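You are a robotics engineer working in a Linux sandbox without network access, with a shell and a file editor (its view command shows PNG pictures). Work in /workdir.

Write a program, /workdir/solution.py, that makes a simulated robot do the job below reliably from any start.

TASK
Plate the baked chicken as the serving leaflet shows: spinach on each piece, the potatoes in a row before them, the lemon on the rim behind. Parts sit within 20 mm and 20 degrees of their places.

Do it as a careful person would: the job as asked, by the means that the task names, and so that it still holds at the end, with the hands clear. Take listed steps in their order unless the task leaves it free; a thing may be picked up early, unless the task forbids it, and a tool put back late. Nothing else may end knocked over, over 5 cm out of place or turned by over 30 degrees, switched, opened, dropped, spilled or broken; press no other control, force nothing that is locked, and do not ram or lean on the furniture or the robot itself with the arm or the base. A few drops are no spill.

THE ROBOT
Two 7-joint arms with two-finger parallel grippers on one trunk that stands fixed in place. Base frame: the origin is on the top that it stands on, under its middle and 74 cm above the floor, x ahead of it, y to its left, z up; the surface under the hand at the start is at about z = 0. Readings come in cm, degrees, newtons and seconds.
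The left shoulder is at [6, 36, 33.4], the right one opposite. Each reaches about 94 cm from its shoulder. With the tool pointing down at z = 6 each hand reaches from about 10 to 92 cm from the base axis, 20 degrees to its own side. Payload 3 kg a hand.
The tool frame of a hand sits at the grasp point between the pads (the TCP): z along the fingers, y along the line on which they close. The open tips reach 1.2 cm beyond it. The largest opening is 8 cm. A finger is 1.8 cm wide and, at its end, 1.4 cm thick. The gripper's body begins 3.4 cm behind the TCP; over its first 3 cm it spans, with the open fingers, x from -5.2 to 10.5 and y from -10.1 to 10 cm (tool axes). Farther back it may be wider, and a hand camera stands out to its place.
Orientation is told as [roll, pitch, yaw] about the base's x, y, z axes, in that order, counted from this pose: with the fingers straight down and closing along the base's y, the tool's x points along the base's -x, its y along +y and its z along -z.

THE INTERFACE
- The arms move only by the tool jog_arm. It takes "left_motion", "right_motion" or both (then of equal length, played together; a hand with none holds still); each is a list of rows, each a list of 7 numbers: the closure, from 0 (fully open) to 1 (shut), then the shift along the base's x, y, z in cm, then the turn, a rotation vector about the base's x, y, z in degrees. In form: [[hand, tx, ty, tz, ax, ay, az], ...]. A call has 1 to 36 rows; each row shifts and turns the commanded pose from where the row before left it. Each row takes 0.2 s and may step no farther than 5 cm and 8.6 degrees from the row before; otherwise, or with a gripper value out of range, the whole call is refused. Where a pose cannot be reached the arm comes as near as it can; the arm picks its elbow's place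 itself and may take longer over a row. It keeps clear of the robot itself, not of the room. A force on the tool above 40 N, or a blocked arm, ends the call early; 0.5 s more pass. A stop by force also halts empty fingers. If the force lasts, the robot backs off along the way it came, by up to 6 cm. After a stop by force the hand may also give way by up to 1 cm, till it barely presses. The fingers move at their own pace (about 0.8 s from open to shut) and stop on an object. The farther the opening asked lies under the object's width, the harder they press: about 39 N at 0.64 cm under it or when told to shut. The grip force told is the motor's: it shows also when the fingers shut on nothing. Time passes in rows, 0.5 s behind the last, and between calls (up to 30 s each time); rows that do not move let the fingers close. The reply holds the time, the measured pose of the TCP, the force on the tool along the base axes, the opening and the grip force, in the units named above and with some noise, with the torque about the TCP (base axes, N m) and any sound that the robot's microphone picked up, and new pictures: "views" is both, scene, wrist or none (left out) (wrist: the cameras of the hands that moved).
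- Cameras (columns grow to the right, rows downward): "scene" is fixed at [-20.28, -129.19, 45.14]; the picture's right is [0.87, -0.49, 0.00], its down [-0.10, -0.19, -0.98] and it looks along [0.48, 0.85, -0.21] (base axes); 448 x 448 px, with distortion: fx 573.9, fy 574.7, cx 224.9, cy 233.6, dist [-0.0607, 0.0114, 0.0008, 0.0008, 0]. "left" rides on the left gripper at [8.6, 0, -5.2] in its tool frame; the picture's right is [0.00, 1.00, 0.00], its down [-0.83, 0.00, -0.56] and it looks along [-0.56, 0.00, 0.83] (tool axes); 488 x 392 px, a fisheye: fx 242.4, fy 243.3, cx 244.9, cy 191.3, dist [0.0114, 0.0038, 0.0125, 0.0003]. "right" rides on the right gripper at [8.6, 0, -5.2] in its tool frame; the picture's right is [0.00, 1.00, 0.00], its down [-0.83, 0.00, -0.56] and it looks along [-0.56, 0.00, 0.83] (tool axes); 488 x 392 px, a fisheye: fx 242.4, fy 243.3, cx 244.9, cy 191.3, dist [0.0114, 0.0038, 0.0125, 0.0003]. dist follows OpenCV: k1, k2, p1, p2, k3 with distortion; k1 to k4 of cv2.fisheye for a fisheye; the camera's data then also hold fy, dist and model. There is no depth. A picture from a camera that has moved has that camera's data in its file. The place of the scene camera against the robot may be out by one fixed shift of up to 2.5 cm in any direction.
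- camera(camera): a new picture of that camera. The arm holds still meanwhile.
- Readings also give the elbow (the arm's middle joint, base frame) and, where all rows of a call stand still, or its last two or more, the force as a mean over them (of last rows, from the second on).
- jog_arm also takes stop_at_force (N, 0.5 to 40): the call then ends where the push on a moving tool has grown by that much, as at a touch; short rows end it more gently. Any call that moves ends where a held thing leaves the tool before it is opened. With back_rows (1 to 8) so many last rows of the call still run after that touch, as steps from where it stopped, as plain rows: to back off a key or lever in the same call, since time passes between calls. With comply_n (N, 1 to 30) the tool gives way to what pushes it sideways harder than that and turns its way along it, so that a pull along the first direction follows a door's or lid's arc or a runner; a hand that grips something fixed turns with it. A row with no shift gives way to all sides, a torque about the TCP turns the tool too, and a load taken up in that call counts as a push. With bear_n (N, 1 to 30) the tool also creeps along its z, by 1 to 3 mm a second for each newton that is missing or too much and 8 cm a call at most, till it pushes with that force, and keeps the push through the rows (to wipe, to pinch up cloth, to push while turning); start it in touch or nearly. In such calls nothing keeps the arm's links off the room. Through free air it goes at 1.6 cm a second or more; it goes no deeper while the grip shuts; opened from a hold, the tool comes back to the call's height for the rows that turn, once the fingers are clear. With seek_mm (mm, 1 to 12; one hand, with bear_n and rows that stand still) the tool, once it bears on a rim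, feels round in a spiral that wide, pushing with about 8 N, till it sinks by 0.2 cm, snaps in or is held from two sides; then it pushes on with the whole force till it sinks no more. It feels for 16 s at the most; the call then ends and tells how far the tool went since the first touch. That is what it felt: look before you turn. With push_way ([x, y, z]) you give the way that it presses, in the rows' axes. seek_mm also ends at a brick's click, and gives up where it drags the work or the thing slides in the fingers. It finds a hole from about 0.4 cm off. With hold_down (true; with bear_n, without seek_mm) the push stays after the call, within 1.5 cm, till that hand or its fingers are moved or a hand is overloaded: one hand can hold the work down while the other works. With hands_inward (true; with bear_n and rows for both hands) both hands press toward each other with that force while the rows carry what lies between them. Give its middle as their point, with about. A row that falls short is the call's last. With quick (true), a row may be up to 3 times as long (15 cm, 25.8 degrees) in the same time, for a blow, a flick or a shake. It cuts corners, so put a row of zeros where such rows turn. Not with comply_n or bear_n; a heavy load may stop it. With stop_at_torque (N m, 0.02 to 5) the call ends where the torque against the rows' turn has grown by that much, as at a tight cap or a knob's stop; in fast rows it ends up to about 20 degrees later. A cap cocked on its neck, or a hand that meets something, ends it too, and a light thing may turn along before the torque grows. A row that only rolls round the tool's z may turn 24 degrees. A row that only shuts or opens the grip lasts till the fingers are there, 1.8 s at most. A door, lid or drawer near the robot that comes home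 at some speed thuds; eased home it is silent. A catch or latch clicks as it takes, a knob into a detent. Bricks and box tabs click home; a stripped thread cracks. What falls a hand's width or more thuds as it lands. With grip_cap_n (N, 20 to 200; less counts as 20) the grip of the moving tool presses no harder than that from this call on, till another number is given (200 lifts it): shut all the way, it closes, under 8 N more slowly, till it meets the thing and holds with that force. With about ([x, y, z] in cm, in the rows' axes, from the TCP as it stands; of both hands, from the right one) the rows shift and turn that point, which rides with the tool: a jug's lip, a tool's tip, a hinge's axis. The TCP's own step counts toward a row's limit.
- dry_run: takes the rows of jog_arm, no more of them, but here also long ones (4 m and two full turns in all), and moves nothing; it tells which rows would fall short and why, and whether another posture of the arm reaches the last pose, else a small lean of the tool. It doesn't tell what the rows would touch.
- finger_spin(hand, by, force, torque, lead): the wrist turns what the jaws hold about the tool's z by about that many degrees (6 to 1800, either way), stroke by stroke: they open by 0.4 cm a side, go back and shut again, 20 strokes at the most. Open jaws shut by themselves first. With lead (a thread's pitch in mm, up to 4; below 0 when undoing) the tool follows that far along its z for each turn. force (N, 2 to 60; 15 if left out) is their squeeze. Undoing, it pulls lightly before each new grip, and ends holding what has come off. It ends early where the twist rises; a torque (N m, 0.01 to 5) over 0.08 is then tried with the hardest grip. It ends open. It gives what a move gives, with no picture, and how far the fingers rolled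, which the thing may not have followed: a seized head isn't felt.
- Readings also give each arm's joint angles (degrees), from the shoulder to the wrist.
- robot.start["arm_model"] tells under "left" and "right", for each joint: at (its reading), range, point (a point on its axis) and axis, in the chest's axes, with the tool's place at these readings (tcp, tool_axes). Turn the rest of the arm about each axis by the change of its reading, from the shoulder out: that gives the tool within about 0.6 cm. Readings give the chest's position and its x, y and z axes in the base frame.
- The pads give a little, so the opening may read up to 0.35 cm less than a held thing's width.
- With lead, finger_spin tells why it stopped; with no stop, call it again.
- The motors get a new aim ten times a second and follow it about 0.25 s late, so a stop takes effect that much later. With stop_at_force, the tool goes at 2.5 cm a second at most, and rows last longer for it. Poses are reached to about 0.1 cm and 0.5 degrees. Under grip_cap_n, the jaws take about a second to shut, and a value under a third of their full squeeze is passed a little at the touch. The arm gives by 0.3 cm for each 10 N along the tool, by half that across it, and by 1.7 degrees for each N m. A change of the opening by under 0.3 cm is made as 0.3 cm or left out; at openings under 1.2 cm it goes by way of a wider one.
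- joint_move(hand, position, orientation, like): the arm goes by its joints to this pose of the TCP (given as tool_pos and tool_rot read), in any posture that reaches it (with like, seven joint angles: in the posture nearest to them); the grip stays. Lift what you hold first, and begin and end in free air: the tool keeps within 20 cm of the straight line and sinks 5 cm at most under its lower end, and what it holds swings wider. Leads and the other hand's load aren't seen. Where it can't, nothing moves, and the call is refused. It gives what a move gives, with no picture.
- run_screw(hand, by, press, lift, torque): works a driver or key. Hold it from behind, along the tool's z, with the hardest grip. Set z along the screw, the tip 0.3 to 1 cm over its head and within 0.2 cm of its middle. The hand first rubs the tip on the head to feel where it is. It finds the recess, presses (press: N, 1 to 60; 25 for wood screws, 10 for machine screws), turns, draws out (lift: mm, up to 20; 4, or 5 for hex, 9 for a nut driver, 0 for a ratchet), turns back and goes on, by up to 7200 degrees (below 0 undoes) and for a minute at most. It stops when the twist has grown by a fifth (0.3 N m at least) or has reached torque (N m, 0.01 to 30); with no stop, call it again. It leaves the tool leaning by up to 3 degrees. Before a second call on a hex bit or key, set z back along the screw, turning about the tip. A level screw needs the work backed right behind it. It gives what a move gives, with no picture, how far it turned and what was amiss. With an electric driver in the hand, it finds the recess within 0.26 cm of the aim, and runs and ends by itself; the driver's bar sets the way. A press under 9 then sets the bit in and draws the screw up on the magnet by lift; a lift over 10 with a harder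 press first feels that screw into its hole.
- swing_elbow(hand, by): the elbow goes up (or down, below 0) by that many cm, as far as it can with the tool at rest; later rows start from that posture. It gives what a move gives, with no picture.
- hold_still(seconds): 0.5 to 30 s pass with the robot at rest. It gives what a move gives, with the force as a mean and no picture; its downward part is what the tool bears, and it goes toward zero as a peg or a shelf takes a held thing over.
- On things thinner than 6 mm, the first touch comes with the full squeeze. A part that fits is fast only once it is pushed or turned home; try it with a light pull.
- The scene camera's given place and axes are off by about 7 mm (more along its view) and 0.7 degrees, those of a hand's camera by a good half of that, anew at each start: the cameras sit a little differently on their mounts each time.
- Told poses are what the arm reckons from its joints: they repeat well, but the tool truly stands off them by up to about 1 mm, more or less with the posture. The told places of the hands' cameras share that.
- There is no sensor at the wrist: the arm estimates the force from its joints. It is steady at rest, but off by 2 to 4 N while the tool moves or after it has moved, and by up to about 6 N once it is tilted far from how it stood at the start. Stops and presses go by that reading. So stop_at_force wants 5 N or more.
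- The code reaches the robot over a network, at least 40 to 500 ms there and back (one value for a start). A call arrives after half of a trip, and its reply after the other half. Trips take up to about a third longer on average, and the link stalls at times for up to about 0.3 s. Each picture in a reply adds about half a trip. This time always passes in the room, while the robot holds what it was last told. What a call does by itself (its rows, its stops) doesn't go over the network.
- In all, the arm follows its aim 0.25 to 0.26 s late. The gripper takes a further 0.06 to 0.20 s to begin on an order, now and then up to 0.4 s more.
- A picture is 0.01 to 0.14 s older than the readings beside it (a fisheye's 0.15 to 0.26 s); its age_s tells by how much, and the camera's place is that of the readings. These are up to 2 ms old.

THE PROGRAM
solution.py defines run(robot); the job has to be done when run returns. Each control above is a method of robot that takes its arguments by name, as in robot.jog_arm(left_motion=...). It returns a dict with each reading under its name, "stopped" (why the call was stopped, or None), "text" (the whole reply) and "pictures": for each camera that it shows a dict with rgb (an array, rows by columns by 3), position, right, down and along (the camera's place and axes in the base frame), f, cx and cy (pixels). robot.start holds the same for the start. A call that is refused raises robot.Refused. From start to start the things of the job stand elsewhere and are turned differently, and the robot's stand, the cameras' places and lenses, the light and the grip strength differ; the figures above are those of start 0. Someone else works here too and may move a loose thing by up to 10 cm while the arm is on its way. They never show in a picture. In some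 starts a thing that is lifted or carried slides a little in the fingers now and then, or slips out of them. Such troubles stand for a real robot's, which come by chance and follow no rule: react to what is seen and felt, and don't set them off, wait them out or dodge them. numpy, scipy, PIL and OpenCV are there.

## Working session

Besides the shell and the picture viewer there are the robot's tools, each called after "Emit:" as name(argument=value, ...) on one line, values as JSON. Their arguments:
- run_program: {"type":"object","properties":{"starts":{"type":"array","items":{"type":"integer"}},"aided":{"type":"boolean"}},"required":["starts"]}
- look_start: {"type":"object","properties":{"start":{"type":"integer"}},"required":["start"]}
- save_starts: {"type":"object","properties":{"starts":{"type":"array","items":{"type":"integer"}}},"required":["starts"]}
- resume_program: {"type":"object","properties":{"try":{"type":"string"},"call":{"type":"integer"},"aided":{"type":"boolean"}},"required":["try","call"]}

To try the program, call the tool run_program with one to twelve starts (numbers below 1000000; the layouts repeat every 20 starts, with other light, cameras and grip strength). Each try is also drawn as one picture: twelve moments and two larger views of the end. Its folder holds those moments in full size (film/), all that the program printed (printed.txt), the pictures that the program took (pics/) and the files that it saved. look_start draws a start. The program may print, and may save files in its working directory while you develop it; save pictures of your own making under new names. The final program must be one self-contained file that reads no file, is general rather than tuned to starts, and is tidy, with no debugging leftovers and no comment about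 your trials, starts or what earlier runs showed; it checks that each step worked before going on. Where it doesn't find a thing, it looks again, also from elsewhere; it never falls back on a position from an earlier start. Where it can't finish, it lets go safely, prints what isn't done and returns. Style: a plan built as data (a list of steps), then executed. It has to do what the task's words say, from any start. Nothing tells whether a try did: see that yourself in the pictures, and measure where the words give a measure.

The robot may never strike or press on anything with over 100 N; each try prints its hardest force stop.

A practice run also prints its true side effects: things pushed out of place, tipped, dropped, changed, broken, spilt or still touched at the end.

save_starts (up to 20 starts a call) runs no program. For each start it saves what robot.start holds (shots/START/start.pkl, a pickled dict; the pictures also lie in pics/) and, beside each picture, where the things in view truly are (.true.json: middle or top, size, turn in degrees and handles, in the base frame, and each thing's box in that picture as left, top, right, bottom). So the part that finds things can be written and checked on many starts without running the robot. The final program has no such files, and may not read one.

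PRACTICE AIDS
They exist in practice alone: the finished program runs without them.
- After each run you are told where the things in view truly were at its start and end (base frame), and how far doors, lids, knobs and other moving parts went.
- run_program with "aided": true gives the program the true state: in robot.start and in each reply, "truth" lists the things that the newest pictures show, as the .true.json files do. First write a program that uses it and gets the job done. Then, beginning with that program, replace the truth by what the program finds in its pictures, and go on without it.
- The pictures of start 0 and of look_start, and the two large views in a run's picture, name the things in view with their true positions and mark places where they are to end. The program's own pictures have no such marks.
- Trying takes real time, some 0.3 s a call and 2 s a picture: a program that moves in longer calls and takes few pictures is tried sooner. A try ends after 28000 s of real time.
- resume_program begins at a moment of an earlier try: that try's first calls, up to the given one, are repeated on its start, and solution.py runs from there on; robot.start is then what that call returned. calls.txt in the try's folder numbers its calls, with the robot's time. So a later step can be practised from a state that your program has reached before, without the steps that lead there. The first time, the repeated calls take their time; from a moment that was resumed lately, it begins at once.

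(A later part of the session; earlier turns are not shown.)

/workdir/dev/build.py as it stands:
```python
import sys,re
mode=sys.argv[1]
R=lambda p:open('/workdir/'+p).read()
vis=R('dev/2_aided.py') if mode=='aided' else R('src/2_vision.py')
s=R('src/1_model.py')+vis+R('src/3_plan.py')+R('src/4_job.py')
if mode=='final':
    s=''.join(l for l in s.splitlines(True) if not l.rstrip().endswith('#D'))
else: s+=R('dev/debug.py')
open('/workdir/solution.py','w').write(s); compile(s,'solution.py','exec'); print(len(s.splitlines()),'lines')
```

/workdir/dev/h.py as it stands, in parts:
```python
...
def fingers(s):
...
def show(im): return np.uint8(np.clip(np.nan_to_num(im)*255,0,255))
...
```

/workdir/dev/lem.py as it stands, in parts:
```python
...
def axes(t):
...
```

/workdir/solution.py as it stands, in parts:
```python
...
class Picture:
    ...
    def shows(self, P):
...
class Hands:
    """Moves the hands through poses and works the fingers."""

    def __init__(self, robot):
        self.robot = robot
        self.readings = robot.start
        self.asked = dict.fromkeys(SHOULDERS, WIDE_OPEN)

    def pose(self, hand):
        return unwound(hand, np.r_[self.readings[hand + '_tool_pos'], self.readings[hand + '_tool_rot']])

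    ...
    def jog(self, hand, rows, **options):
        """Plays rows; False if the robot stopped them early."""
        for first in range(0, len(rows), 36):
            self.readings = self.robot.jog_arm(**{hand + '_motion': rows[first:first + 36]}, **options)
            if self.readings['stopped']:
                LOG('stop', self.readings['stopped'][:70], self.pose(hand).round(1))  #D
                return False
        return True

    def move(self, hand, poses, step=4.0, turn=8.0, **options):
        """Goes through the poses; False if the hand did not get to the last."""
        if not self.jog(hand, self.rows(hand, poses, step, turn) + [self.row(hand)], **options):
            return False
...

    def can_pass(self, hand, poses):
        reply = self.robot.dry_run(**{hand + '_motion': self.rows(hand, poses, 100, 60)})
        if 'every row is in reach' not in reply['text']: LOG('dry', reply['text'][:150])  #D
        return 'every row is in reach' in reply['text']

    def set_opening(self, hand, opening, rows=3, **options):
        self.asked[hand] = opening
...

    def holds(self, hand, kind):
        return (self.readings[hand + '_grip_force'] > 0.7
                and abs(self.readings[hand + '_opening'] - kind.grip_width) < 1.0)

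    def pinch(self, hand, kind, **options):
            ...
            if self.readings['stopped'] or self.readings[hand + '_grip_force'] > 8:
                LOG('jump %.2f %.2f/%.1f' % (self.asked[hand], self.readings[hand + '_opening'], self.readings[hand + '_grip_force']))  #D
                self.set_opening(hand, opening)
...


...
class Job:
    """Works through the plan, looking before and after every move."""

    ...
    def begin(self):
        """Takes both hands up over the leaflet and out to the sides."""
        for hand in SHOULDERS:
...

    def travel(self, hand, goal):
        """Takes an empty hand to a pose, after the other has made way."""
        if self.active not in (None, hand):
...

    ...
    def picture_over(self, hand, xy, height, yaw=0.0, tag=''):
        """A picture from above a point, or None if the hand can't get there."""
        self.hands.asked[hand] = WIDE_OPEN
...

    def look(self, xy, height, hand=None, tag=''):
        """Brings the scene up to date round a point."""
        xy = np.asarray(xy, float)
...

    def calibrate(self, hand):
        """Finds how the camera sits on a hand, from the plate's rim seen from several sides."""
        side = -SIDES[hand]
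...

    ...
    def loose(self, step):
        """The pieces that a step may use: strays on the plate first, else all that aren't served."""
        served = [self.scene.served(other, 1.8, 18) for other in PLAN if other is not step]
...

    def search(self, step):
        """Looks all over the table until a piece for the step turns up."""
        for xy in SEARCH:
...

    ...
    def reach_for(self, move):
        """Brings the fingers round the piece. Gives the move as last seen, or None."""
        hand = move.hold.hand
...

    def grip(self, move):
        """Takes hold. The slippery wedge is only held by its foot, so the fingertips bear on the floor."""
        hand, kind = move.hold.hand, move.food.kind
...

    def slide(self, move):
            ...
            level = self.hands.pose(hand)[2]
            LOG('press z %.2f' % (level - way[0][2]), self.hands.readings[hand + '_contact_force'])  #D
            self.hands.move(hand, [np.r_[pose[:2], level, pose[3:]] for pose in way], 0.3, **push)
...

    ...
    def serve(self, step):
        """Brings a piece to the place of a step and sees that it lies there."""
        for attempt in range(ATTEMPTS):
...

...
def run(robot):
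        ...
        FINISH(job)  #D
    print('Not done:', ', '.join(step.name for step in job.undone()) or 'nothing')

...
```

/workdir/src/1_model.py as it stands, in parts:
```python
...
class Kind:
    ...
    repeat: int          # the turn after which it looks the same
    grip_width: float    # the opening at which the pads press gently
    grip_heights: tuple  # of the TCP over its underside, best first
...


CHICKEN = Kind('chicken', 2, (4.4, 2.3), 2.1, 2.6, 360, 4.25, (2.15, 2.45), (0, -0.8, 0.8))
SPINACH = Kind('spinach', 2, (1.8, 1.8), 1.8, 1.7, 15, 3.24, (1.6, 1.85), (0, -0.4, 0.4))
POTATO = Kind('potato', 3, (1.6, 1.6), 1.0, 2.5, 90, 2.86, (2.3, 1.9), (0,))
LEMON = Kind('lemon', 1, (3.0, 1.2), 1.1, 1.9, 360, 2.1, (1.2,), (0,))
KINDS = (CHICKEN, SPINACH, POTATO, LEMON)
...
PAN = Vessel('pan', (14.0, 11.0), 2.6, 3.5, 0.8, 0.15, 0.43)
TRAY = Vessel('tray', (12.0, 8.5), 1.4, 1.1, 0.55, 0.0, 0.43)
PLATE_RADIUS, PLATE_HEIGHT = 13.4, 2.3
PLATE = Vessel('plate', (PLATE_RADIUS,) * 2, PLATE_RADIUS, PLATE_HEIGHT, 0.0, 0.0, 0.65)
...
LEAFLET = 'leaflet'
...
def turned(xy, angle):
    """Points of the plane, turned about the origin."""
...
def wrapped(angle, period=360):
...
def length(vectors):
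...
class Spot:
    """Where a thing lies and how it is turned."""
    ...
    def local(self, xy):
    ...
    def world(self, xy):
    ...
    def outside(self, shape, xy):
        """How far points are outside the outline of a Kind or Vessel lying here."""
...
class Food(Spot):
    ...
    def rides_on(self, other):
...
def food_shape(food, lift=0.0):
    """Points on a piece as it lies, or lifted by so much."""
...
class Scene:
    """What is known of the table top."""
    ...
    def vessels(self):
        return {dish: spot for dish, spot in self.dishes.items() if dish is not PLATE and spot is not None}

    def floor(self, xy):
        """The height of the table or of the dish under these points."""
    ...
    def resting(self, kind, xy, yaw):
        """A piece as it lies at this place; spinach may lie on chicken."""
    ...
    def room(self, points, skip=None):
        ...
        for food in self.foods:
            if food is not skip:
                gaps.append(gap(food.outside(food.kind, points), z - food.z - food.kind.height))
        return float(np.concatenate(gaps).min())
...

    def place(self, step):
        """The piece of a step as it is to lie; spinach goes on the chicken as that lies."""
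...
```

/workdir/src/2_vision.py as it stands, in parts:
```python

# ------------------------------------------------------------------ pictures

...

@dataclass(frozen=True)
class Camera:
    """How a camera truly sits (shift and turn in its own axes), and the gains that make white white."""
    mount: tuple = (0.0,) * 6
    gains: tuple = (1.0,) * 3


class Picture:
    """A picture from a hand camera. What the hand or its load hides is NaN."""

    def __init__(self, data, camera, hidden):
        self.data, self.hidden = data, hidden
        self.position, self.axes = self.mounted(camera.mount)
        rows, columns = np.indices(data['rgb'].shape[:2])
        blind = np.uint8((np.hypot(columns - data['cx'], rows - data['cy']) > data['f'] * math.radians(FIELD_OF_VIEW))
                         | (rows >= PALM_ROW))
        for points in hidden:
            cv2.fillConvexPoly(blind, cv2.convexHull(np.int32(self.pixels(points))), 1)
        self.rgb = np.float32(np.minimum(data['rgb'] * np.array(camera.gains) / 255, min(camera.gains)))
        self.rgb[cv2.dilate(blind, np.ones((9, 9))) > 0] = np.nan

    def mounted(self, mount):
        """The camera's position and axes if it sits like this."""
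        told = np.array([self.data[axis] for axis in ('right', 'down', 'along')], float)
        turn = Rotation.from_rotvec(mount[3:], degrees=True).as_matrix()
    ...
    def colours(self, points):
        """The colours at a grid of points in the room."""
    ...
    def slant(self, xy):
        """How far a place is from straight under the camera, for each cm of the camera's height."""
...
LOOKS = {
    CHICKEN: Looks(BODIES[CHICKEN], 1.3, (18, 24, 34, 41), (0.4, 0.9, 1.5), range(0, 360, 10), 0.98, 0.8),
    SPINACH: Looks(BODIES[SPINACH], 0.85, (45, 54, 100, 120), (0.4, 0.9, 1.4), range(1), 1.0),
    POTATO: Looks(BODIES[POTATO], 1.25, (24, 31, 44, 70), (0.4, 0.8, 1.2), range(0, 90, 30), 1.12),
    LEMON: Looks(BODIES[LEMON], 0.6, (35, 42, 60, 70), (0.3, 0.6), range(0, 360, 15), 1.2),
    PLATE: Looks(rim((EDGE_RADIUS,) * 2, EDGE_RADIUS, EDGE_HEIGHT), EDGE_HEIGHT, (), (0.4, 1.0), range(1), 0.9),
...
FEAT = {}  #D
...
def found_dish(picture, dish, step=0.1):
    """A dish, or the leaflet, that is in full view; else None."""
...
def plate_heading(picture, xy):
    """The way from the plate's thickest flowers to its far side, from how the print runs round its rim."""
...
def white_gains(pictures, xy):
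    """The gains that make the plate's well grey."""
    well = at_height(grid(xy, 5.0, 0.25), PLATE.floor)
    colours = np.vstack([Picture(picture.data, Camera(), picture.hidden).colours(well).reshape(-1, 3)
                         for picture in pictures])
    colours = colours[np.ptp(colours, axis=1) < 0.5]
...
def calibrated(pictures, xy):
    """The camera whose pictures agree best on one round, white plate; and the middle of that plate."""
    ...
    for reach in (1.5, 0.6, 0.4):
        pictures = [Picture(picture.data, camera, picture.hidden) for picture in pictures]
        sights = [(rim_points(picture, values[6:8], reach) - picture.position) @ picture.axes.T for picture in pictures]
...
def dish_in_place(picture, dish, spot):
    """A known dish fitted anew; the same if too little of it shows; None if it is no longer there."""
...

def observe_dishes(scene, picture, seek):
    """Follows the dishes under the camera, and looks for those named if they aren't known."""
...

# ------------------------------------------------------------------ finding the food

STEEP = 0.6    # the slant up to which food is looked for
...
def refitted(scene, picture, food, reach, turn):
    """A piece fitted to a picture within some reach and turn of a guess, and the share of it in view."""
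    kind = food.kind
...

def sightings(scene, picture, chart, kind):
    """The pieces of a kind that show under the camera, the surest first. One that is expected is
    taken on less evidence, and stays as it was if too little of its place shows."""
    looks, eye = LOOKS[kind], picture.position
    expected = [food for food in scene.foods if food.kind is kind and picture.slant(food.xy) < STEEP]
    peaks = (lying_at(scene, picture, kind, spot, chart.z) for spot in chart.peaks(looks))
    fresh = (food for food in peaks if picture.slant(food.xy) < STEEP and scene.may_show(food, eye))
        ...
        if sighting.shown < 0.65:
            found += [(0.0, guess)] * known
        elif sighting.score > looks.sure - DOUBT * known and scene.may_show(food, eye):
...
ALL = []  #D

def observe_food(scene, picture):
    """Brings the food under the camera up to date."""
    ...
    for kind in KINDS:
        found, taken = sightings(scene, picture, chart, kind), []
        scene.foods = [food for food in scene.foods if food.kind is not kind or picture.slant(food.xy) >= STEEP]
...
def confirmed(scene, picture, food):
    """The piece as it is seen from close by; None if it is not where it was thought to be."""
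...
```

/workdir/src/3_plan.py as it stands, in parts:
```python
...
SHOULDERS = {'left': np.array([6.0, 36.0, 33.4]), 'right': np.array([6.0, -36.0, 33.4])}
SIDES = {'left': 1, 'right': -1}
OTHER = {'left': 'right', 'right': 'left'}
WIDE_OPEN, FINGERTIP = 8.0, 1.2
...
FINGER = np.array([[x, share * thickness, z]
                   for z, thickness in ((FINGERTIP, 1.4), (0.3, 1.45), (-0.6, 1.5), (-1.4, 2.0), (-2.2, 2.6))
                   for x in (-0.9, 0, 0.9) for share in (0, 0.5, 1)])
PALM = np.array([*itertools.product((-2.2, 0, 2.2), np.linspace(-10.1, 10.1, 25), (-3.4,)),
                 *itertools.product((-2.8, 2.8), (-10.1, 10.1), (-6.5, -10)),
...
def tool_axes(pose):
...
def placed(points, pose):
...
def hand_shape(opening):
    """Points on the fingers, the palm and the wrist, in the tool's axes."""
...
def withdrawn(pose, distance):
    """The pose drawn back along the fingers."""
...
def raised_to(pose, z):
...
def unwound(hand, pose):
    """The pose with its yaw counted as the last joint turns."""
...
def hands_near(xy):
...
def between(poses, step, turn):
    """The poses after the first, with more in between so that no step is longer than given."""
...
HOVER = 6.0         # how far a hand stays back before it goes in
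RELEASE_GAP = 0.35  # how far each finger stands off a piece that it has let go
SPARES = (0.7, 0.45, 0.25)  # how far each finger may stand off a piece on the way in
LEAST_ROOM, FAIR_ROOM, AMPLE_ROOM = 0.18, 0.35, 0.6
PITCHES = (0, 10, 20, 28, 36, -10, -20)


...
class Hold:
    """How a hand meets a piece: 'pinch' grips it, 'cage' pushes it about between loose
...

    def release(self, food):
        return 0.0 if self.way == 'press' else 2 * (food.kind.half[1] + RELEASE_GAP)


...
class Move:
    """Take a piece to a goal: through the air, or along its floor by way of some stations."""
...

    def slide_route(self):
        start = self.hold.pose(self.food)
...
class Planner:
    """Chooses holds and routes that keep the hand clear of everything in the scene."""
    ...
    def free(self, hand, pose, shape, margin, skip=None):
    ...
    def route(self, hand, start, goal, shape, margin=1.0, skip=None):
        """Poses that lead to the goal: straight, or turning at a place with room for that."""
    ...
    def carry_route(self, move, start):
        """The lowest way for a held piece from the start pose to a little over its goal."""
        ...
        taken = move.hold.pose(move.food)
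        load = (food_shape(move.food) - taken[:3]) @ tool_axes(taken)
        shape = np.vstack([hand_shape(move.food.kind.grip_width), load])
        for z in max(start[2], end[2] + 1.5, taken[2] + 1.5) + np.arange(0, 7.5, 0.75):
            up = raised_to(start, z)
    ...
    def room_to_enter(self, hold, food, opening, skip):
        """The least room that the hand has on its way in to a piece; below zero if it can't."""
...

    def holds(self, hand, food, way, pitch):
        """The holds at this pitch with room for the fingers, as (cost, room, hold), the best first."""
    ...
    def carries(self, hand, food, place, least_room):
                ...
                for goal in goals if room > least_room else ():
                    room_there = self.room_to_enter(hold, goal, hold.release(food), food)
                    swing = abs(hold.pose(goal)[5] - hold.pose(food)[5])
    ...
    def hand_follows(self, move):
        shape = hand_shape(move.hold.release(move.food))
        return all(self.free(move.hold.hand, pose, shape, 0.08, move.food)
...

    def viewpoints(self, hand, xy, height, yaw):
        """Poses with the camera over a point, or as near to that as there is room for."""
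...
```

```bash
cd /workdir; cp -r src dev/src_bak1; python3 - <<'E'
s=open('src/1_model.py').read()
s=s.replace("grip_width: float    # the opening at which the pads press gently","grip_width: float    # the opening at which the pads begin to press")
s=s.replace("360, 4.25,","360, 4.58,").replace("15, 3.24,","15, 3.48,").replace("90, 2.86,","90, 3.14,").replace("360, 2.1, (1.2,)","360, 2.42, (1.2,)")
a=s.index('@dataclass(frozen=True)\nclass Step'); b=s.index('@dataclass(frozen=True)\nclass Vessel')
s=s[:a]+'''@dataclass(frozen=True)
class Step:
    """Put a piece at a place, given as ahead of and to the left of the plate's middle."""
    name: str
    kind: Kind
    place: tuple
    allowance: tuple = (0, 0)  # how far it is aimed off that place, to leave room for the fingers
    turn: float = 0.0
    needs: tuple = ()


PLAN = [
    Step('right chicken', CHICKEN, (2.5, -3.0), (0.2, -0.45)),
    Step('left chicken', CHICKEN, (2.5, 3.0), (0.2, 0.45)),
    Step('right spinach', SPINACH, (2.5, -3.0), needs=('right chicken', 'left chicken')),
    Step('left spinach', SPINACH, (2.5, 3.0), needs=('right chicken', 'left chicken')),
    Step('left potato', POTATO, (-4.05, 3.9)),
    Step('right potato', POTATO, (-4.05, -3.9)),
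    Step('middle potato', POTATO, (-5.3, 0.0)),
    Step('lemon', LEMON, (10.8, 0.0), (-0.4, 0), turn=-90.0),
]


'''+s[b:]
s=s.replace("            if food is not skip:\n","            if skip is None or not (food is skip or food.rides_on(skip)):\n")
a=s.index('    def place(self, step)')
s=s[:a]+'''    def on_plate(self, food):
        return length(food.xy - self.plate.xy) < PLATE_RADIUS

    def under(self, food):
        return next((other for other in self.foods if food.rides_on(other)), None)

    def exchange(self, old, new):
        self.foods = [food for food in self.foods if food is not old] + [new] * (new is not None)

    def aim(self, step):
        """The piece of a step as it is to be laid; spinach goes on the middle of its chicken."""
        xy = self.plate.world(np.add(step.place, step.allowance))
        food = self.resting(step.kind, xy, self.plate.yaw + step.turn)
        under = self.under(food)
        return food if under is None else replace(food, xy=under.xy)

    def served(self, step, reach, turn):
        """The piece that lies within this reach and turn of a step's place, or None."""
        for food in self.foods:
            if (food.kind is step.kind and length(self.plate.local(food.xy) - step.place) < reach
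                    and abs(wrapped(food.yaw - self.plate.yaw - step.turn, food.kind.repeat)) < turn
                    and (food.kind is not SPINACH or self.under(food))):
                return food
        return None
'''
open('src/1_model.py','w').write(s)

s=open('src/2_vision.py').read()
s=s.replace('''def sightings(scene, picture, chart, kind):
    """The pieces of a kind that show under the camera, the surest first. One that is expected is
    taken on less evidence, and stays as it was if too little of its place shows."""
    looks, eye = LOOKS[kind], picture.position
    expected = [food for food in scene.foods if food.kind is kind and picture.slant(food.xy) < STEEP]
''','''def sightings(scene, picture, chart, kind, hints):
    """The pieces of a kind that show under the camera, the surest first. One that is known or hinted
    at is taken on less evidence; a known one stays as it was if too little of its place shows."""
    looks, eye = LOOKS[kind], picture.position
    expected = [food for food in (*scene.foods, *hints) if food.kind is kind and picture.slant(food.xy) < STEEP]
''').replace("found += [(0.0, guess)] * known","found += [(0.0, guess)] * (guess in scene.foods)")
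s=s.replace("def observe_food(scene, picture):","def observe_food(scene, picture, hints=()):").replace("sightings(scene, picture, chart, kind), []","sightings(scene, picture, chart, kind, hints), []")
s=s.replace('''    """A piece fitted to a picture within some reach and turn of a guess, and the share of it in view."""''','''    """A piece fitted to a picture within some reach and turn of a guess, and how it showed."""''')
open('src/2_vision.py','w').write(s)

s=open('src/3_plan.py').read()
s=s.replace("PITCHES = (0, 10, 20, 28, 36, -10, -20)","PITCHES = (0, 10, 20, 28, 36, -10, -20)\nNUDGES = ((0, 0.5), (0, -0.5), (-0.5, 0), (0.5, 0), (-0.4, 0.4), (-0.4, -0.4))  # for a place that is tight")
s=s.replace('''    def release(self, food):
        return 0.0 if self.way == 'press' else 2 * (food.kind.half[1] + RELEASE_GAP)
''','''    def width(self, kind):
        """The width of a piece between the pads; a potato is wider across its corners."""
        return kind.grip_width + 0.2 * (kind is POTATO) * math.sin(math.radians(2 * self.turn)) ** 2

    def release(self, kind):
        return 0.0 if self.way == 'press' else 2 * (kind.half[1] + RELEASE_GAP)
''').replace("hold.release(food)","hold.release(food.kind)").replace("hold.release(move.food)","hold.release(move.food.kind)")
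a=s.index('    def holds(self'); b=s.index('    def viewpoints(')
s=s[:a]+'''    def holds(self, hand, food, way, pitch, askew=False):
        """The holds at this pitch with room for the fingers, as (cost, room, hold), the best first."""
        kind, found = food.kind, []
        if way == 'press' and any(other.rides_on(food) for other in self.scene.foods):
            return []
        turns = range(0, 360, 30 if way == 'press' else 15 if askew and kind is POTATO else min(kind.repeat, 180))
        heights = {'pinch': kind.grip_heights, 'cage': (2.1, 2.35), 'press': (kind.height + FINGERTIP,)}[way]
        for turn, shift, height in itertools.product(turns, kind.grip_shifts, heights):
            hold = Hold(hand, way, turn, pitch, shift, height)
            best = LEAST_ROOM
            for spare in SPARES:
                if spare <= best:
                    break
                opening = 0.0 if way == 'press' else 2 * (kind.half[1] + spare)
                room = min(self.room_to_enter(hold, food, opening, food), spare)
                if room > best:
                    best, hold = room, replace(hold, opening=opening)
                if room < -0.5:
                    break
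            if best > LEAST_ROOM:
                cost = (4 * (SPARES[0] - best) + 1.5 * abs(shift) + 0.3 * heights.index(height)
                        + 0.003 * abs(hold.pose(food)[5]) + 10 * (hold.width(kind) - kind.grip_width))
                found.append((cost, best, hold))
        return sorted(found, key=lambda item: item[0])

    def landings(self, food, holds, places):
        """Moves with these holds to these places that leave room to let go, the best first."""
        options = []
        for place in places:
            if self.scene.room(food_shape(place, 0.2), food) < -0.1:
                continue
            for (cost, _, hold), turn, drop in itertools.product(holds, range(0, 360, max(food.kind.repeat, 45)), (0, 0.3)):
                goal = replace(place, yaw=place.yaw + turn, z=place.z + drop)
                room = self.room_to_enter(hold, goal, hold.release(food.kind), food)
                swing = abs(hold.pose(goal)[5] - hold.pose(food)[5])
                if room > 0.0:
                    options.append((cost + 3 * max(SPARES[0] - room, 0) + 0.004 * swing + drop, Move(food, goal, hold)))
        return [move for _, move in sorted(options, key=lambda item: item[0])]

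    def carries(self, hand, food, place, least_room):
        """Moves that take a piece through the air to a place, the best first."""
        if min(self.scene.room(food_shape(food, lift), food) for lift in (1, 2, 3)) < -0.35:
            return
        nudged = [self.scene.resting(food.kind, place.xy + turned(nudge, self.scene.plate.yaw), place.yaw)
                  for nudge in NUDGES if food.kind is not SPINACH]
        for pitch in (0,) if food.kind is LEMON else PITCHES:
            holds = [item for item in self.holds(hand, food, 'pinch', pitch, least_room <= LEAST_ROOM)[:12]
                     if item[1] > least_room]
            for move in (self.landings(food, holds, [place]) or self.landings(food, holds, nudged))[:3]:
                if self.carry_route(move, move.hold.pose(food)):
                    yield move

    def sliding_holds(self, hand, food, ways):
        return [hold for way in ways for pitch in PITCHES for _, _, hold in self.holds(hand, food, way, pitch)[:4]]

    def slides(self, hand, food, place, ways, least_room):
        """Moves that slide a piece along its floor to where it can be carried from."""
        holds = self.sliding_holds(hand, food, ways)
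        for distance in (2.0, 3.0, 4.5, 6.5, 9.0, 12.0) if holds else ():
            for *stations, goal in self.tracks(food, distance, 'cage' in ways):
                move = next(filter(self.hand_follows, (Move(food, goal, hold, tuple(stations)) for hold in holds)), None)
                if move and self.can_carry_from(move, place, least_room):
                    yield move

    def drags(self, hand, food, place):
        """Moves that drag a piece on the plate straight to its place, or a part of the way."""
        if self.scene.on_plate(food) and not self.scene.under(food) and not self.scene.under(place):
            turn = np.clip(wrapped(place.yaw - food.yaw, food.kind.repeat), -60, 60)
            holds = self.sliding_holds(hand, food, ('press',))
            for share in (1.0, 0.0):
                goal = replace(place, yaw=food.yaw + share * turn)
                if (share or length(goal.xy - food.xy) > 1.0) and self.piece_passes([food, goal]):
                    yield from itertools.islice(filter(self.hand_follows, (Move(food, goal, hold, (food,)) for hold in holds)), 2)

    def tracks(self, food, distance, caged):
        """Free tracks of this length, the best first. A caged wedge goes only sideways, but it
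        can be turned before and after."""
        found = []
        for first, way, last in (itertools.product((0, 40, -40), (90, -90, 70, -70, 110, -110), (0, 40, -40, 80, -80))
                                 if caged else itertools.product((0,), range(0, 360, 30), (0,))):
            start = replace(food, yaw=food.yaw + first)
            moved = self.scene.resting(food.kind, start.world(turned([distance, 0], way)), start.yaw)
            goal = replace(moved, yaw=moved.yaw + last)
            room = self.scene.room(food_shape(goal), food)
            stays_on_plate = max(length(piece.xy - self.scene.plate.xy) for piece in (food, goal)) < PLATE_RADIUS - 2
            if (room > 0.8 and abs(goal.z - food.z) < (1.4 if stays_on_plate else 0.2)
                    and self.piece_passes([food, start, moved, goal])):
                found.append(((2 * abs(first) + abs(last)) / 40 - room + abs(goal.z - food.z), [start, moved, goal]))
        return [track for _, track in sorted(found, key=lambda item: item[0])]

    def piece_passes(self, track):
        """Whether a piece gets along a track without coming any tighter against something."""
        food = track[0]
        tight = min(self.scene.room(food_shape(food), food), 0.15) - 0.15
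        return all(self.scene.room(food_shape(replace(a, xy=a.xy + t * (b.xy - a.xy), yaw=a.yaw + t * (b.yaw - a.yaw))),
                                   food) > tight for a, b in zip(track, track[1:]) for t in (0.2, 0.4, 0.6, 0.8, 1))

    def hand_follows(self, move):
        if move.hold.way != 'press' and abs(move.goal.z - move.food.z) > 0.2:
            return False
        shape = hand_shape(move.hold.release(move.food.kind))
        return all(self.free(move.hold.hand, pose, shape, 0.08, move.food)
                   for pose in between(move.slide_route(), 1.0, 15))

    def can_carry_from(self, slide, place, least_room):
        """Whether the piece, once slid, can be carried to its place with room to spare."""
        foods = self.scene.foods
        self.scene.exchange(slide.food, slide.goal)
        carry = next(self.carries(slide.hold.hand, slide.goal, place, least_room), None)
        self.scene.foods = foods
        return carry is not None

    def moves(self, pieces, place):
        """All ways of getting one of these pieces to a place, or ready to go there, the best first."""
        pieces = sorted(pieces, key=lambda food: length(food.xy - SHOULDERS[hands_near(food.xy)[0]][:2]))
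        usual = ('cage',) if place.kind is LEMON else ('pinch', 'press')
        for rank in (0, 1):
            jobs = [(hands_near(food.xy)[rank], food, place) for food in pieces]
            for job in jobs:
                yield from self.carries(*job, FAIR_ROOM)
            for job in jobs:
                yield from self.drags(*job)
            for job in reversed(jobs):
                yield from self.slides(*job, usual, AMPLE_ROOM)
            for job in jobs:
                yield from self.carries(*job, LEAST_ROOM)
            for job in reversed(jobs):
                yield from self.slides(*job, ('press',), FAIR_ROOM)

    def clearances(self, pieces, place):
        """Moves that take a neighbour of these pieces, or of their place, out of the way."""
        def nearness(other):
            return min(other.outside(other.kind, food_shape(food)).min() for food in (*pieces, place))

        neighbours = [other for other in self.scene.foods if other not in pieces and not place.rides_on(other)]
        for other in sorted(neighbours, key=nearness):
            if nearness(other) < 2.0:
                for spot in self.open_spots(other)[:3]:
                    yield from itertools.islice(self.moves([other], spot), 2)

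    def open_spots(self, food):
        """Places on the floor of the pan or the tray with room all round for a piece, the nearest first."""
        spots = [self.scene.resting(food.kind, spot.world([x, y]), food.yaw)
                 for spot in self.scene.vessels.values() for x in (-5, 0, 5) for y in (-3, 0, 3)]
        return sorted((spot for spot in spots if self.scene.room(food_shape(spot), food) > 2.2),
                      key=lambda spot: length(spot.xy - food.xy))

'''+s[b:]
open('src/3_plan.py','w').write(s)
E
cat > src/4_job.py <<'E'


# ------------------------------------------------------------------ moving the hands

TOUCH = 7.0  # the push in newtons that ends a careful move


class Hands:
    """Moves the hands through poses and works the fingers."""

    def __init__(self, robot):
        self.robot = robot
        self.readings = robot.start
        self.asked = dict.fromkeys(SHOULDERS, WIDE_OPEN)
        self.strength = {}

    def pose(self, hand):
        return unwound(hand, np.r_[self.readings[hand + '_tool_pos'], self.readings[hand + '_tool_rot']])

    def opening(self, hand):
        return self.readings[hand + '_opening']

    def squeeze(self, hand):
        """The grip force, as a share of the most that this hand has."""
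        return self.readings[hand + '_grip_force'] / self.strength[hand]

    def row(self, hand, shift=(0, 0, 0), turn=(0, 0, 0)):
        return [float(value) for value in (np.clip(1 - self.asked[hand] / WIDE_OPEN, 0, 1), *shift, *turn)]

    def rows(self, hand, poses, step, turn):
        path = [self.pose(hand)]
        path += between(path + list(poses), step, turn)
        turns = Rotation.from_euler('xyz', [pose[3:] for pose in path], degrees=True)
        return [self.row(hand, (b - a)[:3], (turns[k + 1] * turns[k].inv()).as_rotvec(degrees=True))
                for k, (a, b) in enumerate(zip(path, path[1:]))]

    def jog(self, hand, rows, **options):
        """Plays rows; False if the robot stopped them early."""
        for first in range(0, len(rows), 36):
            self.readings = self.robot.jog_arm(**{hand + '_motion': rows[first:first + 36]}, **options)
            if self.readings['stopped']:
                LOG('stop', self.readings['stopped'][:70], self.pose(hand).round(1))  #D
                return False
        return True

    def move(self, hand, poses, step=4.0, turn=8.0, **options):
        """Goes through the poses; False if the hand did not get to the last."""
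        if not self.jog(hand, self.rows(hand, poses, step, turn) + [self.row(hand)], **options):
            return False
        miss = self.pose(hand) - poses[-1]
        if not (length(miss[:3]) < 0.8 and length(miss[3:]) < 4): LOG('miss', miss.round(1))  #D
        return length(miss[:3]) < 0.8 and length(miss[3:]) < 4

    def can_pass(self, hand, poses):
        rows = self.rows(hand, poses, 100, 60)
        if len(rows) > 36:
            return False
        try:
            reply = self.robot.dry_run(**{hand + '_motion': rows})
        except self.robot.Refused:
            return False
        if 'every row is in reach' not in reply['text']: LOG('dry', reply['text'][:150])  #D
        return 'every row is in reach' in reply['text']

    def set_opening(self, hand, opening, rows=3, **options):
        self.asked[hand] = opening
        self.jog(hand, [self.row(hand)] * rows, **options)

    def try_strength(self, hand):
        """Shuts the empty fingers to learn their full force."""
        self.set_opening(hand, 0.0, 6)
        self.strength[hand] = max(self.readings[hand + '_grip_force'], 10.0)
        LOG('fmax', self.strength[hand])  #D
        self.asked[hand] = WIDE_OPEN

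    def holds(self, hand, kind):
        return self.squeeze(hand) > 0.04 and abs(self.opening(hand) - kind.grip_width) < 1.2

    def pinch(self, hand, kind, width, **options):
        """Closes until the pads press with about a quarter of their force, always from just outside
        the piece so that they meet it softly. False if nothing is there."""
        opening = width - 0.17 - 0.007 * self.strength[hand]
        while opening > width - 1.2:
            self.set_opening(hand, opening + 0.65, **options)
            self.set_opening(hand, opening, **options)
            if self.readings['stopped'] or self.squeeze(hand) > 0.7:
                LOG('jump %.2f %.2f/%.1f' % (self.asked[hand], self.opening(hand), self.readings[hand + '_grip_force']))  #D
                self.set_opening(hand, opening)
            LOG('pinch %s %.2f %.2f/%.1f %.2f' % (kind.name, self.asked[hand], self.opening(hand), self.readings[hand + '_grip_force'], self.squeeze(hand)))  #D
            if self.squeeze(hand) > 0.13:
                break
            opening -= 0.18 if self.squeeze(hand) > 0.03 else 0.3
        return self.holds(hand, kind)


# ------------------------------------------------------------------ doing the job

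HIGH_VIEW, WIDE_VIEW, CLOSE_VIEW = 35.0, 30.0, 22.0  # heights of the camera
OTHER_ANGLES = ((0, 0), (-3, 4), (3, -4), (-4, -3), (2, 5))
CALIBRATION_VIEWS = (((0, 0), 30, 0), ((2, 4), 27, 80), ((3, 0), 19, 160), ((0, 0), 17, 70), ((-3, -4), 20, 0))
SEARCH = ((32, 0), (34, 28), (34, -28), (34, 14), (34, -14), (36, 46), (36, -46), (46, 14), (46, -14),
          (20, 14), (20, -14), (52, 36), (52, -36), (22, 46), (22, -46))
WELL_PLACED, PLACED = (1.3, 12), (1.8, 18)  # in cm and degrees
ATTEMPTS = 8  # for one step in one round
ROUNDS = 3


class CannotGoOn(Exception):
    pass


class Job:
    """Works through the plan, looking before and after every move."""

    def __init__(self, robot):
        self.robot = robot
        self.hands = Hands(robot)
        self.scene = Scene()
        self.planner = Planner(self.scene)
        self.cameras = dict.fromkeys(SHOULDERS, Camera())
        self.active = None    # the hand that is over the table
        self.in_hand = None   # the move whose piece is in that hand
        self.laid = set()     # the steps whose pieces have been put down

    # -- getting about

    @staticmethod
    def rest_pose(hand):
        return np.array([36.0, 50 * SIDES[hand], 50, 0, 0, 0])

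    def begin(self):
        """Takes both hands up over the leaflet and out to the sides."""
        for hand in SHOULDERS:
            pose = self.hands.pose(hand)
            self.hands.move(hand, [np.r_[pose[:2], max(pose[2], 38), pose[3:]], self.rest_pose(hand)])
            self.hands.try_strength(hand)

    def travel(self, hand, goal):
        """Takes an empty hand to a pose, after the other has made way."""
        if self.active not in (None, hand):
            self.park()
        start = self.hands.pose(hand)
        way = self.planner.route(hand, start, goal, hand_shape(max(self.hands.asked[hand], self.hands.opening(hand))), 0.6)
        if way is None:
            LOG('noroute', start.round(0), goal.round(0))  #D
            return False
        self.active = hand
        return self.hands.move(hand, way)

    def park(self):
        if self.active is not None:
            hand = self.active
            if not self.travel(hand, self.rest_pose(hand)):
                pose = self.hands.pose(hand)
                self.hands.move(hand, [raised_to(pose, max(pose[2], 14)), self.rest_pose(hand)])
            self.active = None

    # -- looking

    def picture(self, hand):
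        reply = self.robot.camera(camera=hand)
        KEEP(self, hand, reply)  #D
        pose, opening = self.hands.pose(hand), self.hands.opening(hand)
        finger = np.vstack([FINGER, KNUCKLE]) + [0, opening / 2, 0]
        hidden = [finger, finger * [1, -1, 1]] + ([self.in_hand.load()] if self.in_hand else [])
        return Picture(reply['pictures'][hand], self.cameras[hand], [placed(points, pose) for points in hidden])

    def picture_over(self, hand, xy, height, yaw=0.0):
        """A picture from above a point, or None if the hand can't get there."""
        self.hands.asked[hand] = WIDE_OPEN
        for pose in itertools.islice(self.planner.viewpoints(hand, np.asarray(xy, float), height, yaw), 4):
            if self.travel(hand, pose):
                self.hands.jog(hand, [self.hands.row(hand)] * 2)
                return self.picture(hand)
        return None

    def look(self, xy, height, hints=()):
        """Brings the scene up to date round a point."""
        hand = self.active if self.active and xy[1] * SIDES[self.active] > -14 else hands_near(xy)[0]
        picture = self.picture_over(hand, xy, height)
        if picture is not None:
            observe_dishes(self.scene, picture)
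            observe_food(self.scene, picture, hints)
            SEEN(self)  #D

    def find_plate(self):
        """Finds the plate roughly, from a height at which the hand clears everything."""
        for xy in SEARCH:
            hand = hands_near(np.subtract(xy, (0, 1)))[0]
            picture = self.picture_over(hand, xy, HIGH_VIEW)
            plate = picture and found_dish(picture, PLATE, 0.25)
            if plate:
                self.scene.dishes[PLATE] = plate
                self.cameras[hand] = Camera(gains=tuple(white_gains([picture], plate.xy)))
                return hand
        raise CannotGoOn('the plate was not found')

    def find_leaflet(self, hand):
        """Finds the leaflet that leans behind the plate; gives the picture that showed it."""
        for shift in OTHER_ANGLES:
            picture = self.picture_over(hand, self.scene.plate.xy + shift + [12, 0], HIGH_VIEW - 2)
            self.scene.leaflet = picture and found_dish(picture, LEAFLET)
            if self.scene.leaflet:
                return picture
        raise CannotGoOn('the leaflet was not found')

    def calibrate(self, hand):
        """Finds how the camera sits on a hand, from the plate's rim seen from several sides."""
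        side, xy = -SIDES[hand], self.scene.plate.xy
        pictures = [self.picture_over(hand, xy + [x, y * side], height, yaw * side)
                    for (x, y), height, yaw in CALIBRATION_VIEWS]
        pictures = [picture for picture in pictures if picture]
        if len(pictures) < 2:
            raise CannotGoOn('the plate could not be viewed')
        self.cameras[hand], xy = calibrated(pictures, xy)
        LOG('cal', np.round(self.cameras[hand].mount, 2), FEAT['cost'])  #D
        self.scene.dishes[PLATE] = Spot(xy, plate_heading(pictures[0].through(self.cameras[hand]), xy))

    def find_dishes(self):
        """Looks over the table until the plate, the pan and the tray are all known."""
        for xy in (*SEARCH[1:], SEARCH[0]):
            if self.scene.missing():
                self.look(xy, HIGH_VIEW - 2)
        if self.scene.missing():
            raise CannotGoOn('the %s was not found' % self.scene.missing()[0].name)

    def survey(self):
        hand = self.find_plate()
        picture = self.find_leaflet(hand)
        self.calibrate(hand)
        self.scene.leaflet = found_dish(picture.through(self.cameras[hand]), LEAFLET) or self.scene.leaflet
        self.calibrate(OTHER[hand])
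        self.find_dishes()

    def inspect_plate(self, xy):
        """Looks at the plate, from other angles too while a piece that was put down does not show."""
        for shift in OTHER_ANGLES[:3]:
            unseen = [step for step in self.laid if not self.scene.served(step, *PLACED)]
            self.look((self.scene.plate.xy + xy) / 2 + shift, CLOSE_VIEW + 3, [self.scene.aim(step) for step in unseen])
            self.find_dishes()
            if all(sum(food.kind is kind and self.scene.on_plate(food) for food in self.scene.foods)
                   >= sum(step.kind is kind for step in self.laid) for kind in KINDS):
                break
        self.laid = {step for step in self.laid if self.scene.served(step, *PLACED)}

    def loose(self, step):
        """The pieces that a step may use: strays on the plate first, else all that aren't served."""
        served = [self.scene.served(other, *PLACED) for other in PLAN if other is not step]
        pieces = [food for food in self.scene.foods if food.kind is step.kind and food not in served]
        return [food for food in pieces if self.scene.on_plate(food)] or pieces

    def search(self, step):
        """Looks all over the table until a piece for the step turns up."""
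        for xy in (*(spot.xy for spot in self.scene.dishes.values()), *SEARCH[3:]):
            if self.loose(step):
                break
            self.look(xy, WIDE_VIEW - 3)
            self.find_dishes()
        return self.loose(step)

    # -- handling

    def feasible(self, moves):
        """The first of these moves that the arm can really make, or None."""
        for move in itertools.islice(moves, 10):
            hold, taken = move.hold, move.hold.pose(move.food)
            start = self.hands.pose(hold.hand)
            way = self.planner.route(hold.hand, start, withdrawn(taken, HOVER), hand_shape(hold.opening), 0.6)
            onward = move.slide_route() if move.stations else self.planner.carry_route(move, taken) + [hold.pose(move.goal)]
            if way and self.active != hold.hand:
                self.park()
            if way and self.hands.can_pass(hold.hand, way + [taken] + onward):
                return move
        return None

    def reach_for(self, move):
        """Brings the fingers round the piece. Gives the move as last seen, or None."""
        hand = move.hold.hand
        self.hands.asked[hand] = move.hold.opening
        if not self.travel(hand, withdrawn(move.hold.pose(move.food), HOVER)):
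            return None
        self.hands.jog(hand, [self.hands.row(hand)] * 2)
        seen = confirmed(self.scene, self.picture(hand), move.food)
        if seen is None:
            LOG('gone')  #D
            return None
        LOG('seen', (seen.xy - move.food.xy).round(2), seen.yaw - move.food.yaw)  #D
        self.scene.exchange(move.food, seen)
        move = replace(move, food=seen)
        taken = move.hold.pose(seen)
        by_touch = move.hold.way == 'pinch' and seen.kind is LEMON
        if not (self.hands.move(hand, [withdrawn(taken, HOVER - 1.5)], 1.5)
                and self.hands.move(hand, [withdrawn(taken, 0.8)], 0.45, stop_at_force=TOUCH)
                and self.hands.move(hand, [withdrawn(taken, -0.25 * by_touch)], 0.15, stop_at_force=TOUCH)):
            if self.hands.pose(hand)[2] > taken[2] + 0.6:
                return None
        return move

    def grip(self, move):
        """Takes hold. The slippery wedge is only held by its foot, so the fingertips bear on the floor."""
        hand, kind = move.hold.hand, move.food.kind
        if kind is not LEMON:
            return self.hands.pinch(hand, kind, move.hold.width(kind))
        self.hands.set_opening(hand, move.hold.opening, bear_n=5)
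        return self.hands.pinch(hand, kind, kind.grip_width, bear_n=5)

    def slide(self, move):
        hand, way = move.hold.hand, move.slide_route()[1:]
        if move.hold.way == 'press':
            push = dict(bear_n=7 if move.food.kind is CHICKEN else 4, push_way=[0, 0, -1])
            self.hands.set_opening(hand, 0.0, **push)
            level = self.hands.pose(hand)[2] - move.food.z
            LOG('press z %.2f' % (level + move.food.z - way[0][2]), self.hands.readings[hand + '_contact_force'])  #D
            way = [np.r_[pose[:2], level + station.z, pose[3:]] for pose, station in zip(way, (*move.stations, move.goal))]
            self.hands.move(hand, way, 0.3, 4, **push)
        elif move.hold.way == 'cage':
            self.hands.set_opening(hand, 1.7 - 0.8 * (move.hold.height - 2.1))
            self.hands.move(hand, way, 0.6, 6, stop_at_force=2 * TOUCH)
        elif self.grip(move):
            self.hands.move(hand, [pose + [0, 0, 0.1, 0, 0, 0] for pose in way], 0.6, 6, stop_at_force=2 * TOUCH)

    def hover(self, move):
        """Takes the held piece to a little over its goal; False if it does not get there."""
        hand, kind = move.hold.hand, move.food.kind
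        way = self.planner.carry_route(move, self.hands.pose(hand))
        return (way is not None and self.hands.move(hand, way[:1], 0.6) and self.hands.holds(hand, kind)
                and self.hands.move(hand, way[1:], 2.5, 7) and self.hands.holds(hand, kind))

    def goal_as_seen(self, move):
        """The goal of a held piece after a last look at what it is to lie on; None if that has been moved."""
        picture, under = self.picture(move.hold.hand), self.scene.under(move.goal)
        if self.scene.on_plate(move.goal) and dish_in_place(picture, PLATE, self.scene.plate) is None:
            return None
        if under is None:
            return move.goal
        seen = confirmed(self.scene, picture, under)
        LOG('under', seen and (seen.xy - under.xy).round(2), '%.2f %.2f' % (ALL[-1][1].score, ALL[-1][1].shown))  #D
        return seen and replace(move.goal, xy=seen.xy)

    def set_down(self, end):
        """Lowers the held piece to a pose of the hand, or until it touches."""
        hand = self.in_hand.hold.hand
        if self.hands.move(hand, [withdrawn(end, 1.2)], 0.5, stop_at_force=TOUCH):
            self.hands.move(hand, [end + [0, 0, 0.08, 0, 0, 0]], 0.2, stop_at_force=TOUCH)
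        LOG('put %.2f/%.2f' % (self.hands.opening(hand), self.hands.squeeze(hand)))  #D

    def carry(self, move):
        """Takes a piece to its goal, or back if that has been moved. True if it was set down at the goal."""
        hand = move.hold.hand
        if not self.grip(move):
            return False
        self.in_hand = move
        if not self.hover(move):
            LOG('lost', self.hands.opening(hand), self.hands.squeeze(hand))  #D
            return False
        goal = self.goal_as_seen(move)
        if goal is None:
            LOG('back')  #D
        if goal is not None or self.hover(replace(move, goal=move.food)):
            self.set_down(move.hold.pose(goal or move.food))
            self.in_hand = None
        return goal is not None

    def let_go(self, hand, opening):
        """Sets down what is still held, opens the fingers a little and draws them back out."""
        move, pose = self.in_hand, self.hands.pose(hand)
        if move and self.hands.holds(hand, move.food.kind):
            self.set_down(np.r_[pose[:2], min(pose[2], self.scene.floor(pose) + move.hold.height), pose[3:]])
        self.in_hand = None
        if self.hands.asked[hand] < opening:
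            self.hands.set_opening(hand, opening)
        pose = self.hands.pose(hand)
        if pose[2] < 12:
            self.hands.move(hand, [raised_to(pose, pose[2] + 2.5)], 0.6)
            self.hands.move(hand, [raised_to(pose, max(pose[2] + 4, 9.5))], 2.5)

    def perform(self, planned, step):
        """Makes a move, then looks at what came of it."""
        LOG(step and step.name, planned.hold.hand, planned.hold.way, 'slide' * bool(planned.stations), planned.hold.pose(planned.food).round(1), planned.hold.pose(planned.goal).round(1), planned.hold.opening)  #D
        hand, move = planned.hold.hand, self.reach_for(planned)
        arrived = move is not None
        if arrived and move.stations:
            self.slide(move)
        elif arrived:
            arrived = self.carry(move)
        left_at = self.hands.pose(hand)[:2]
        self.let_go(hand, planned.hold.release(planned.food.kind))
        self.scene.exchange((move or planned).food, None)
        if arrived and step and not move.stations:
            self.laid.add(step)
        else:
            self.look(left_at, WIDE_VIEW - 3, [move.goal] if arrived else [])
            self.find_dishes()
        if move and self.scene.on_plate(move.goal) and not move.stations:
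            self.inspect_plate(move.goal.xy)

    def serve(self, step):
        """Brings a piece to the place of a step and sees that it lies there."""
        stuck = 0
        for attempt in range(ATTEMPTS):
            tolerance = WELL_PLACED if attempt < 3 and not stuck else PLACED
            if self.scene.served(step, *tolerance) or not self.ready(step) or stuck > 2:
                return
            pieces = self.search(step)
            if not pieces:
                return
            middle = np.mean([food.xy for food in pieces if length(food.xy - pieces[0].xy) < 12], 0)
            self.look(middle + OTHER_ANGLES[stuck], CLOSE_VIEW)
            self.find_dishes()
            pieces, place = self.loose(step), self.scene.aim(step)
            if not pieces or self.scene.served(step, *tolerance):
                continue
            move = self.feasible(self.planner.moves(pieces, place))
            if move:
                self.perform(move, step)
                continue
            LOG('noplan', step.name)  #D
            stuck += 1
            move = stuck > 1 and self.feasible(self.planner.clearances(pieces, place))
            if move:
                self.laid = {other for other in self.laid if self.scene.served(other, *PLACED) is not move.food}
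                self.perform(move, None)
                stuck = 0

    def undone(self):
        return [step for step in PLAN if self.scene.plate is None or not self.scene.served(step, *PLACED)]

    def ready(self, step):
        return not any(other.name in step.needs for other in self.undone())

    def work(self):
        self.begin()
        self.survey()
        for _ in range(ROUNDS):
            for step in self.undone():
                self.serve(step)
            self.inspect_plate(self.scene.plate.xy + [5, 0])
            if not self.undone():
                break

    def finish(self):
        """Leaves nothing in the fingers and both hands clear of the table."""
        if self.active is not None:
            self.let_go(self.active, self.in_hand.hold.release(self.in_hand.food.kind) if self.in_hand else 0.0)
            self.park()


def run(robot):
    job = Job(robot)
    GUARD(job)  #D
    try:
        job.work()
    except (CannotGoOn, robot.Refused) as reason:
        print('Stopped early:', reason)
    job.finish()
    undone = [step.name for step in job.undone()]
    print('Not done: ' + ', '.join(undone) if undone else 'The dish is plated.')
    FINISH(job)  #D
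E
python3 - <<'E'
s=open('src/3_plan.py').read()
s=s.replace("PALM = np.array(","KNUCKLE = np.array([*itertools.product((-1.2, 1.2), (0, 3.2), (-3.4,))])\nPALM = np.array(")
s=s.replace('''    def slide_route(self):''','''    def load(self):
        """Points on the piece in the hand, in the tool's axes."""
        taken = self.hold.pose(self.food)
        return (food_shape(self.food) - taken[:3]) @ tool_axes(taken)

    def slide_route(self):''')
s=s.replace('''        load = (food_shape(move.food) - taken[:3]) @ tool_axes(taken)
        shape = np.vstack([hand_shape(move.food.kind.grip_width), load])
''','''        shape = np.vstack([hand_shape(move.food.kind.grip_width), move.load()])
''')
open('src/3_plan.py','w').write(s)
s=open('src/2_vision.py').read()
s=s.replace('''    def mounted(self, mount):''','''    def through(self, camera):
        """The same picture, read with another idea of its camera."""
        return Picture(self.data, camera, self.hidden)

    def mounted(self, mount):''')
s=s.replace("Picture(picture.data, Camera(), picture.hidden).colours(well).reshape(-1, 3)\n                         for","picture.through(Camera()).colours(well).reshape(-1, 3) for").replace("[Picture(picture.data, camera, picture.hidden) for picture in pictures]","[picture.through(camera) for picture in pictures]")
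a=s.index('def observe_dishes'); b=s.index('# ------------------------------------------------------------------ finding the food')
s=s[:a]+'''def observe_dishes(scene, picture):
    """Follows the dishes under the camera, and looks for those that are missing."""
    for dish, spot in list(scene.dishes.items()):
        if picture.slant(spot.xy) < 0.5:
            scene.dishes[dish] = dish_in_place(picture, dish, spot)
            if scene.dishes[dish] is None:
                del scene.dishes[dish]
    for dish in scene.missing():
        seen = found_dish(picture, dish)
        if seen:
            scene.dishes[dish] = Spot(seen.xy, plate_heading(picture, seen.xy)) if dish is PLATE else seen


'''+s[b:]
open('src/2_vision.py','w').write(s)
s=open('src/1_model.py').read()
s=s.replace('''if dish is not PLATE and spot is not None}
''','''if dish is not PLATE}

    def missing(self):
        return [dish for dish in (PLATE, PAN, TRAY) if dish not in self.dishes]
''')
open('src/1_model.py','w').write(s)
E
cat > dev/debug.py <<'E'

import pickle as _pk, time as _tm, sys as _sys, traceback as _tb
_SHOTS=[]; _LOG=[]
def LOG(*a): _LOG.append(' '.join(str(x) for x in a))
def KEEP(job,hand,reply):
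    f=_sys._getframe(2); tag=f.f_code.co_name
    while tag in('picture_over','look','<listcomp>'): f=f.f_back; tag=f.f_code.co_name
    c=job.cameras[hand]; sc=job.scene
    _SHOTS.append(dict(tag=tag,hand=hand,pic=reply['pictures'][hand],truth=reply.get('truth'),pose=job.hands.pose(hand),opening=job.hands.opening(hand),cam=(c.mount,c.gains),log=len(_LOG),
        load=job.in_hand and job.in_hand.load(),dishes={d.name:(s.xy,s.yaw) for d,s in sc.dishes.items()},leaflet=sc.leaflet and (sc.leaflet.xy,sc.leaflet.yaw),foods=[(f.kind.name,f.xy,f.yaw) for f in sc.foods]))
    _LOG.append('  [%d %s %s t=%s]'%(len(_SHOTS)-1,tag,hand[0],job.hands.readings.get('time')))
def SEEN(job): LOG('    ',' '.join('%s %.1f,%.1f/%d'%(f.kind.name[0],*f.xy,wrapped(f.yaw,f.kind.repeat)) for f in job.scene.foods),[d.name for d in job.scene.missing()] or '')
def GUARD(job):
    w=job.work
    def work():
        try: (globals().get('STAGE') or (lambda j,w:w()))(job,w)
        except (CannotGoOn,job.robot.Refused): raise
        except Exception: print(_tb.format_exc()[-900:])
    job.work=work
def FINISH(job):
    _pk.dump(_SHOTS,open('shots.pkl','wb')); open('log.txt','w').write('\n'.join(_LOG)+'\n')
    o=[]
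    for st in PLAN:
        f=job.scene.plate and job.scene.served(st,3,181)
        if f: o.append('%s%.1f/%d'%(st.kind.name[0],length(job.scene.plate.local(f.xy)-st.place),wrapped(f.yaw-job.scene.plate.yaw-st.turn,f.kind.repeat)))
    print(' '.join(o),'| pics',len(_SHOTS),'cpu %.0f'%_tm.process_time(),{k:sum(l.startswith(k) for l in _LOG) for k in ('stop','jump','lost','gone','no','miss','dry','back') if any(l.startswith(k) for l in _LOG)})
E
python3 dev/build.py dev; python3 -m pyflakes solution.py 2>/dev/null | head
```

```text
1460 lines
```

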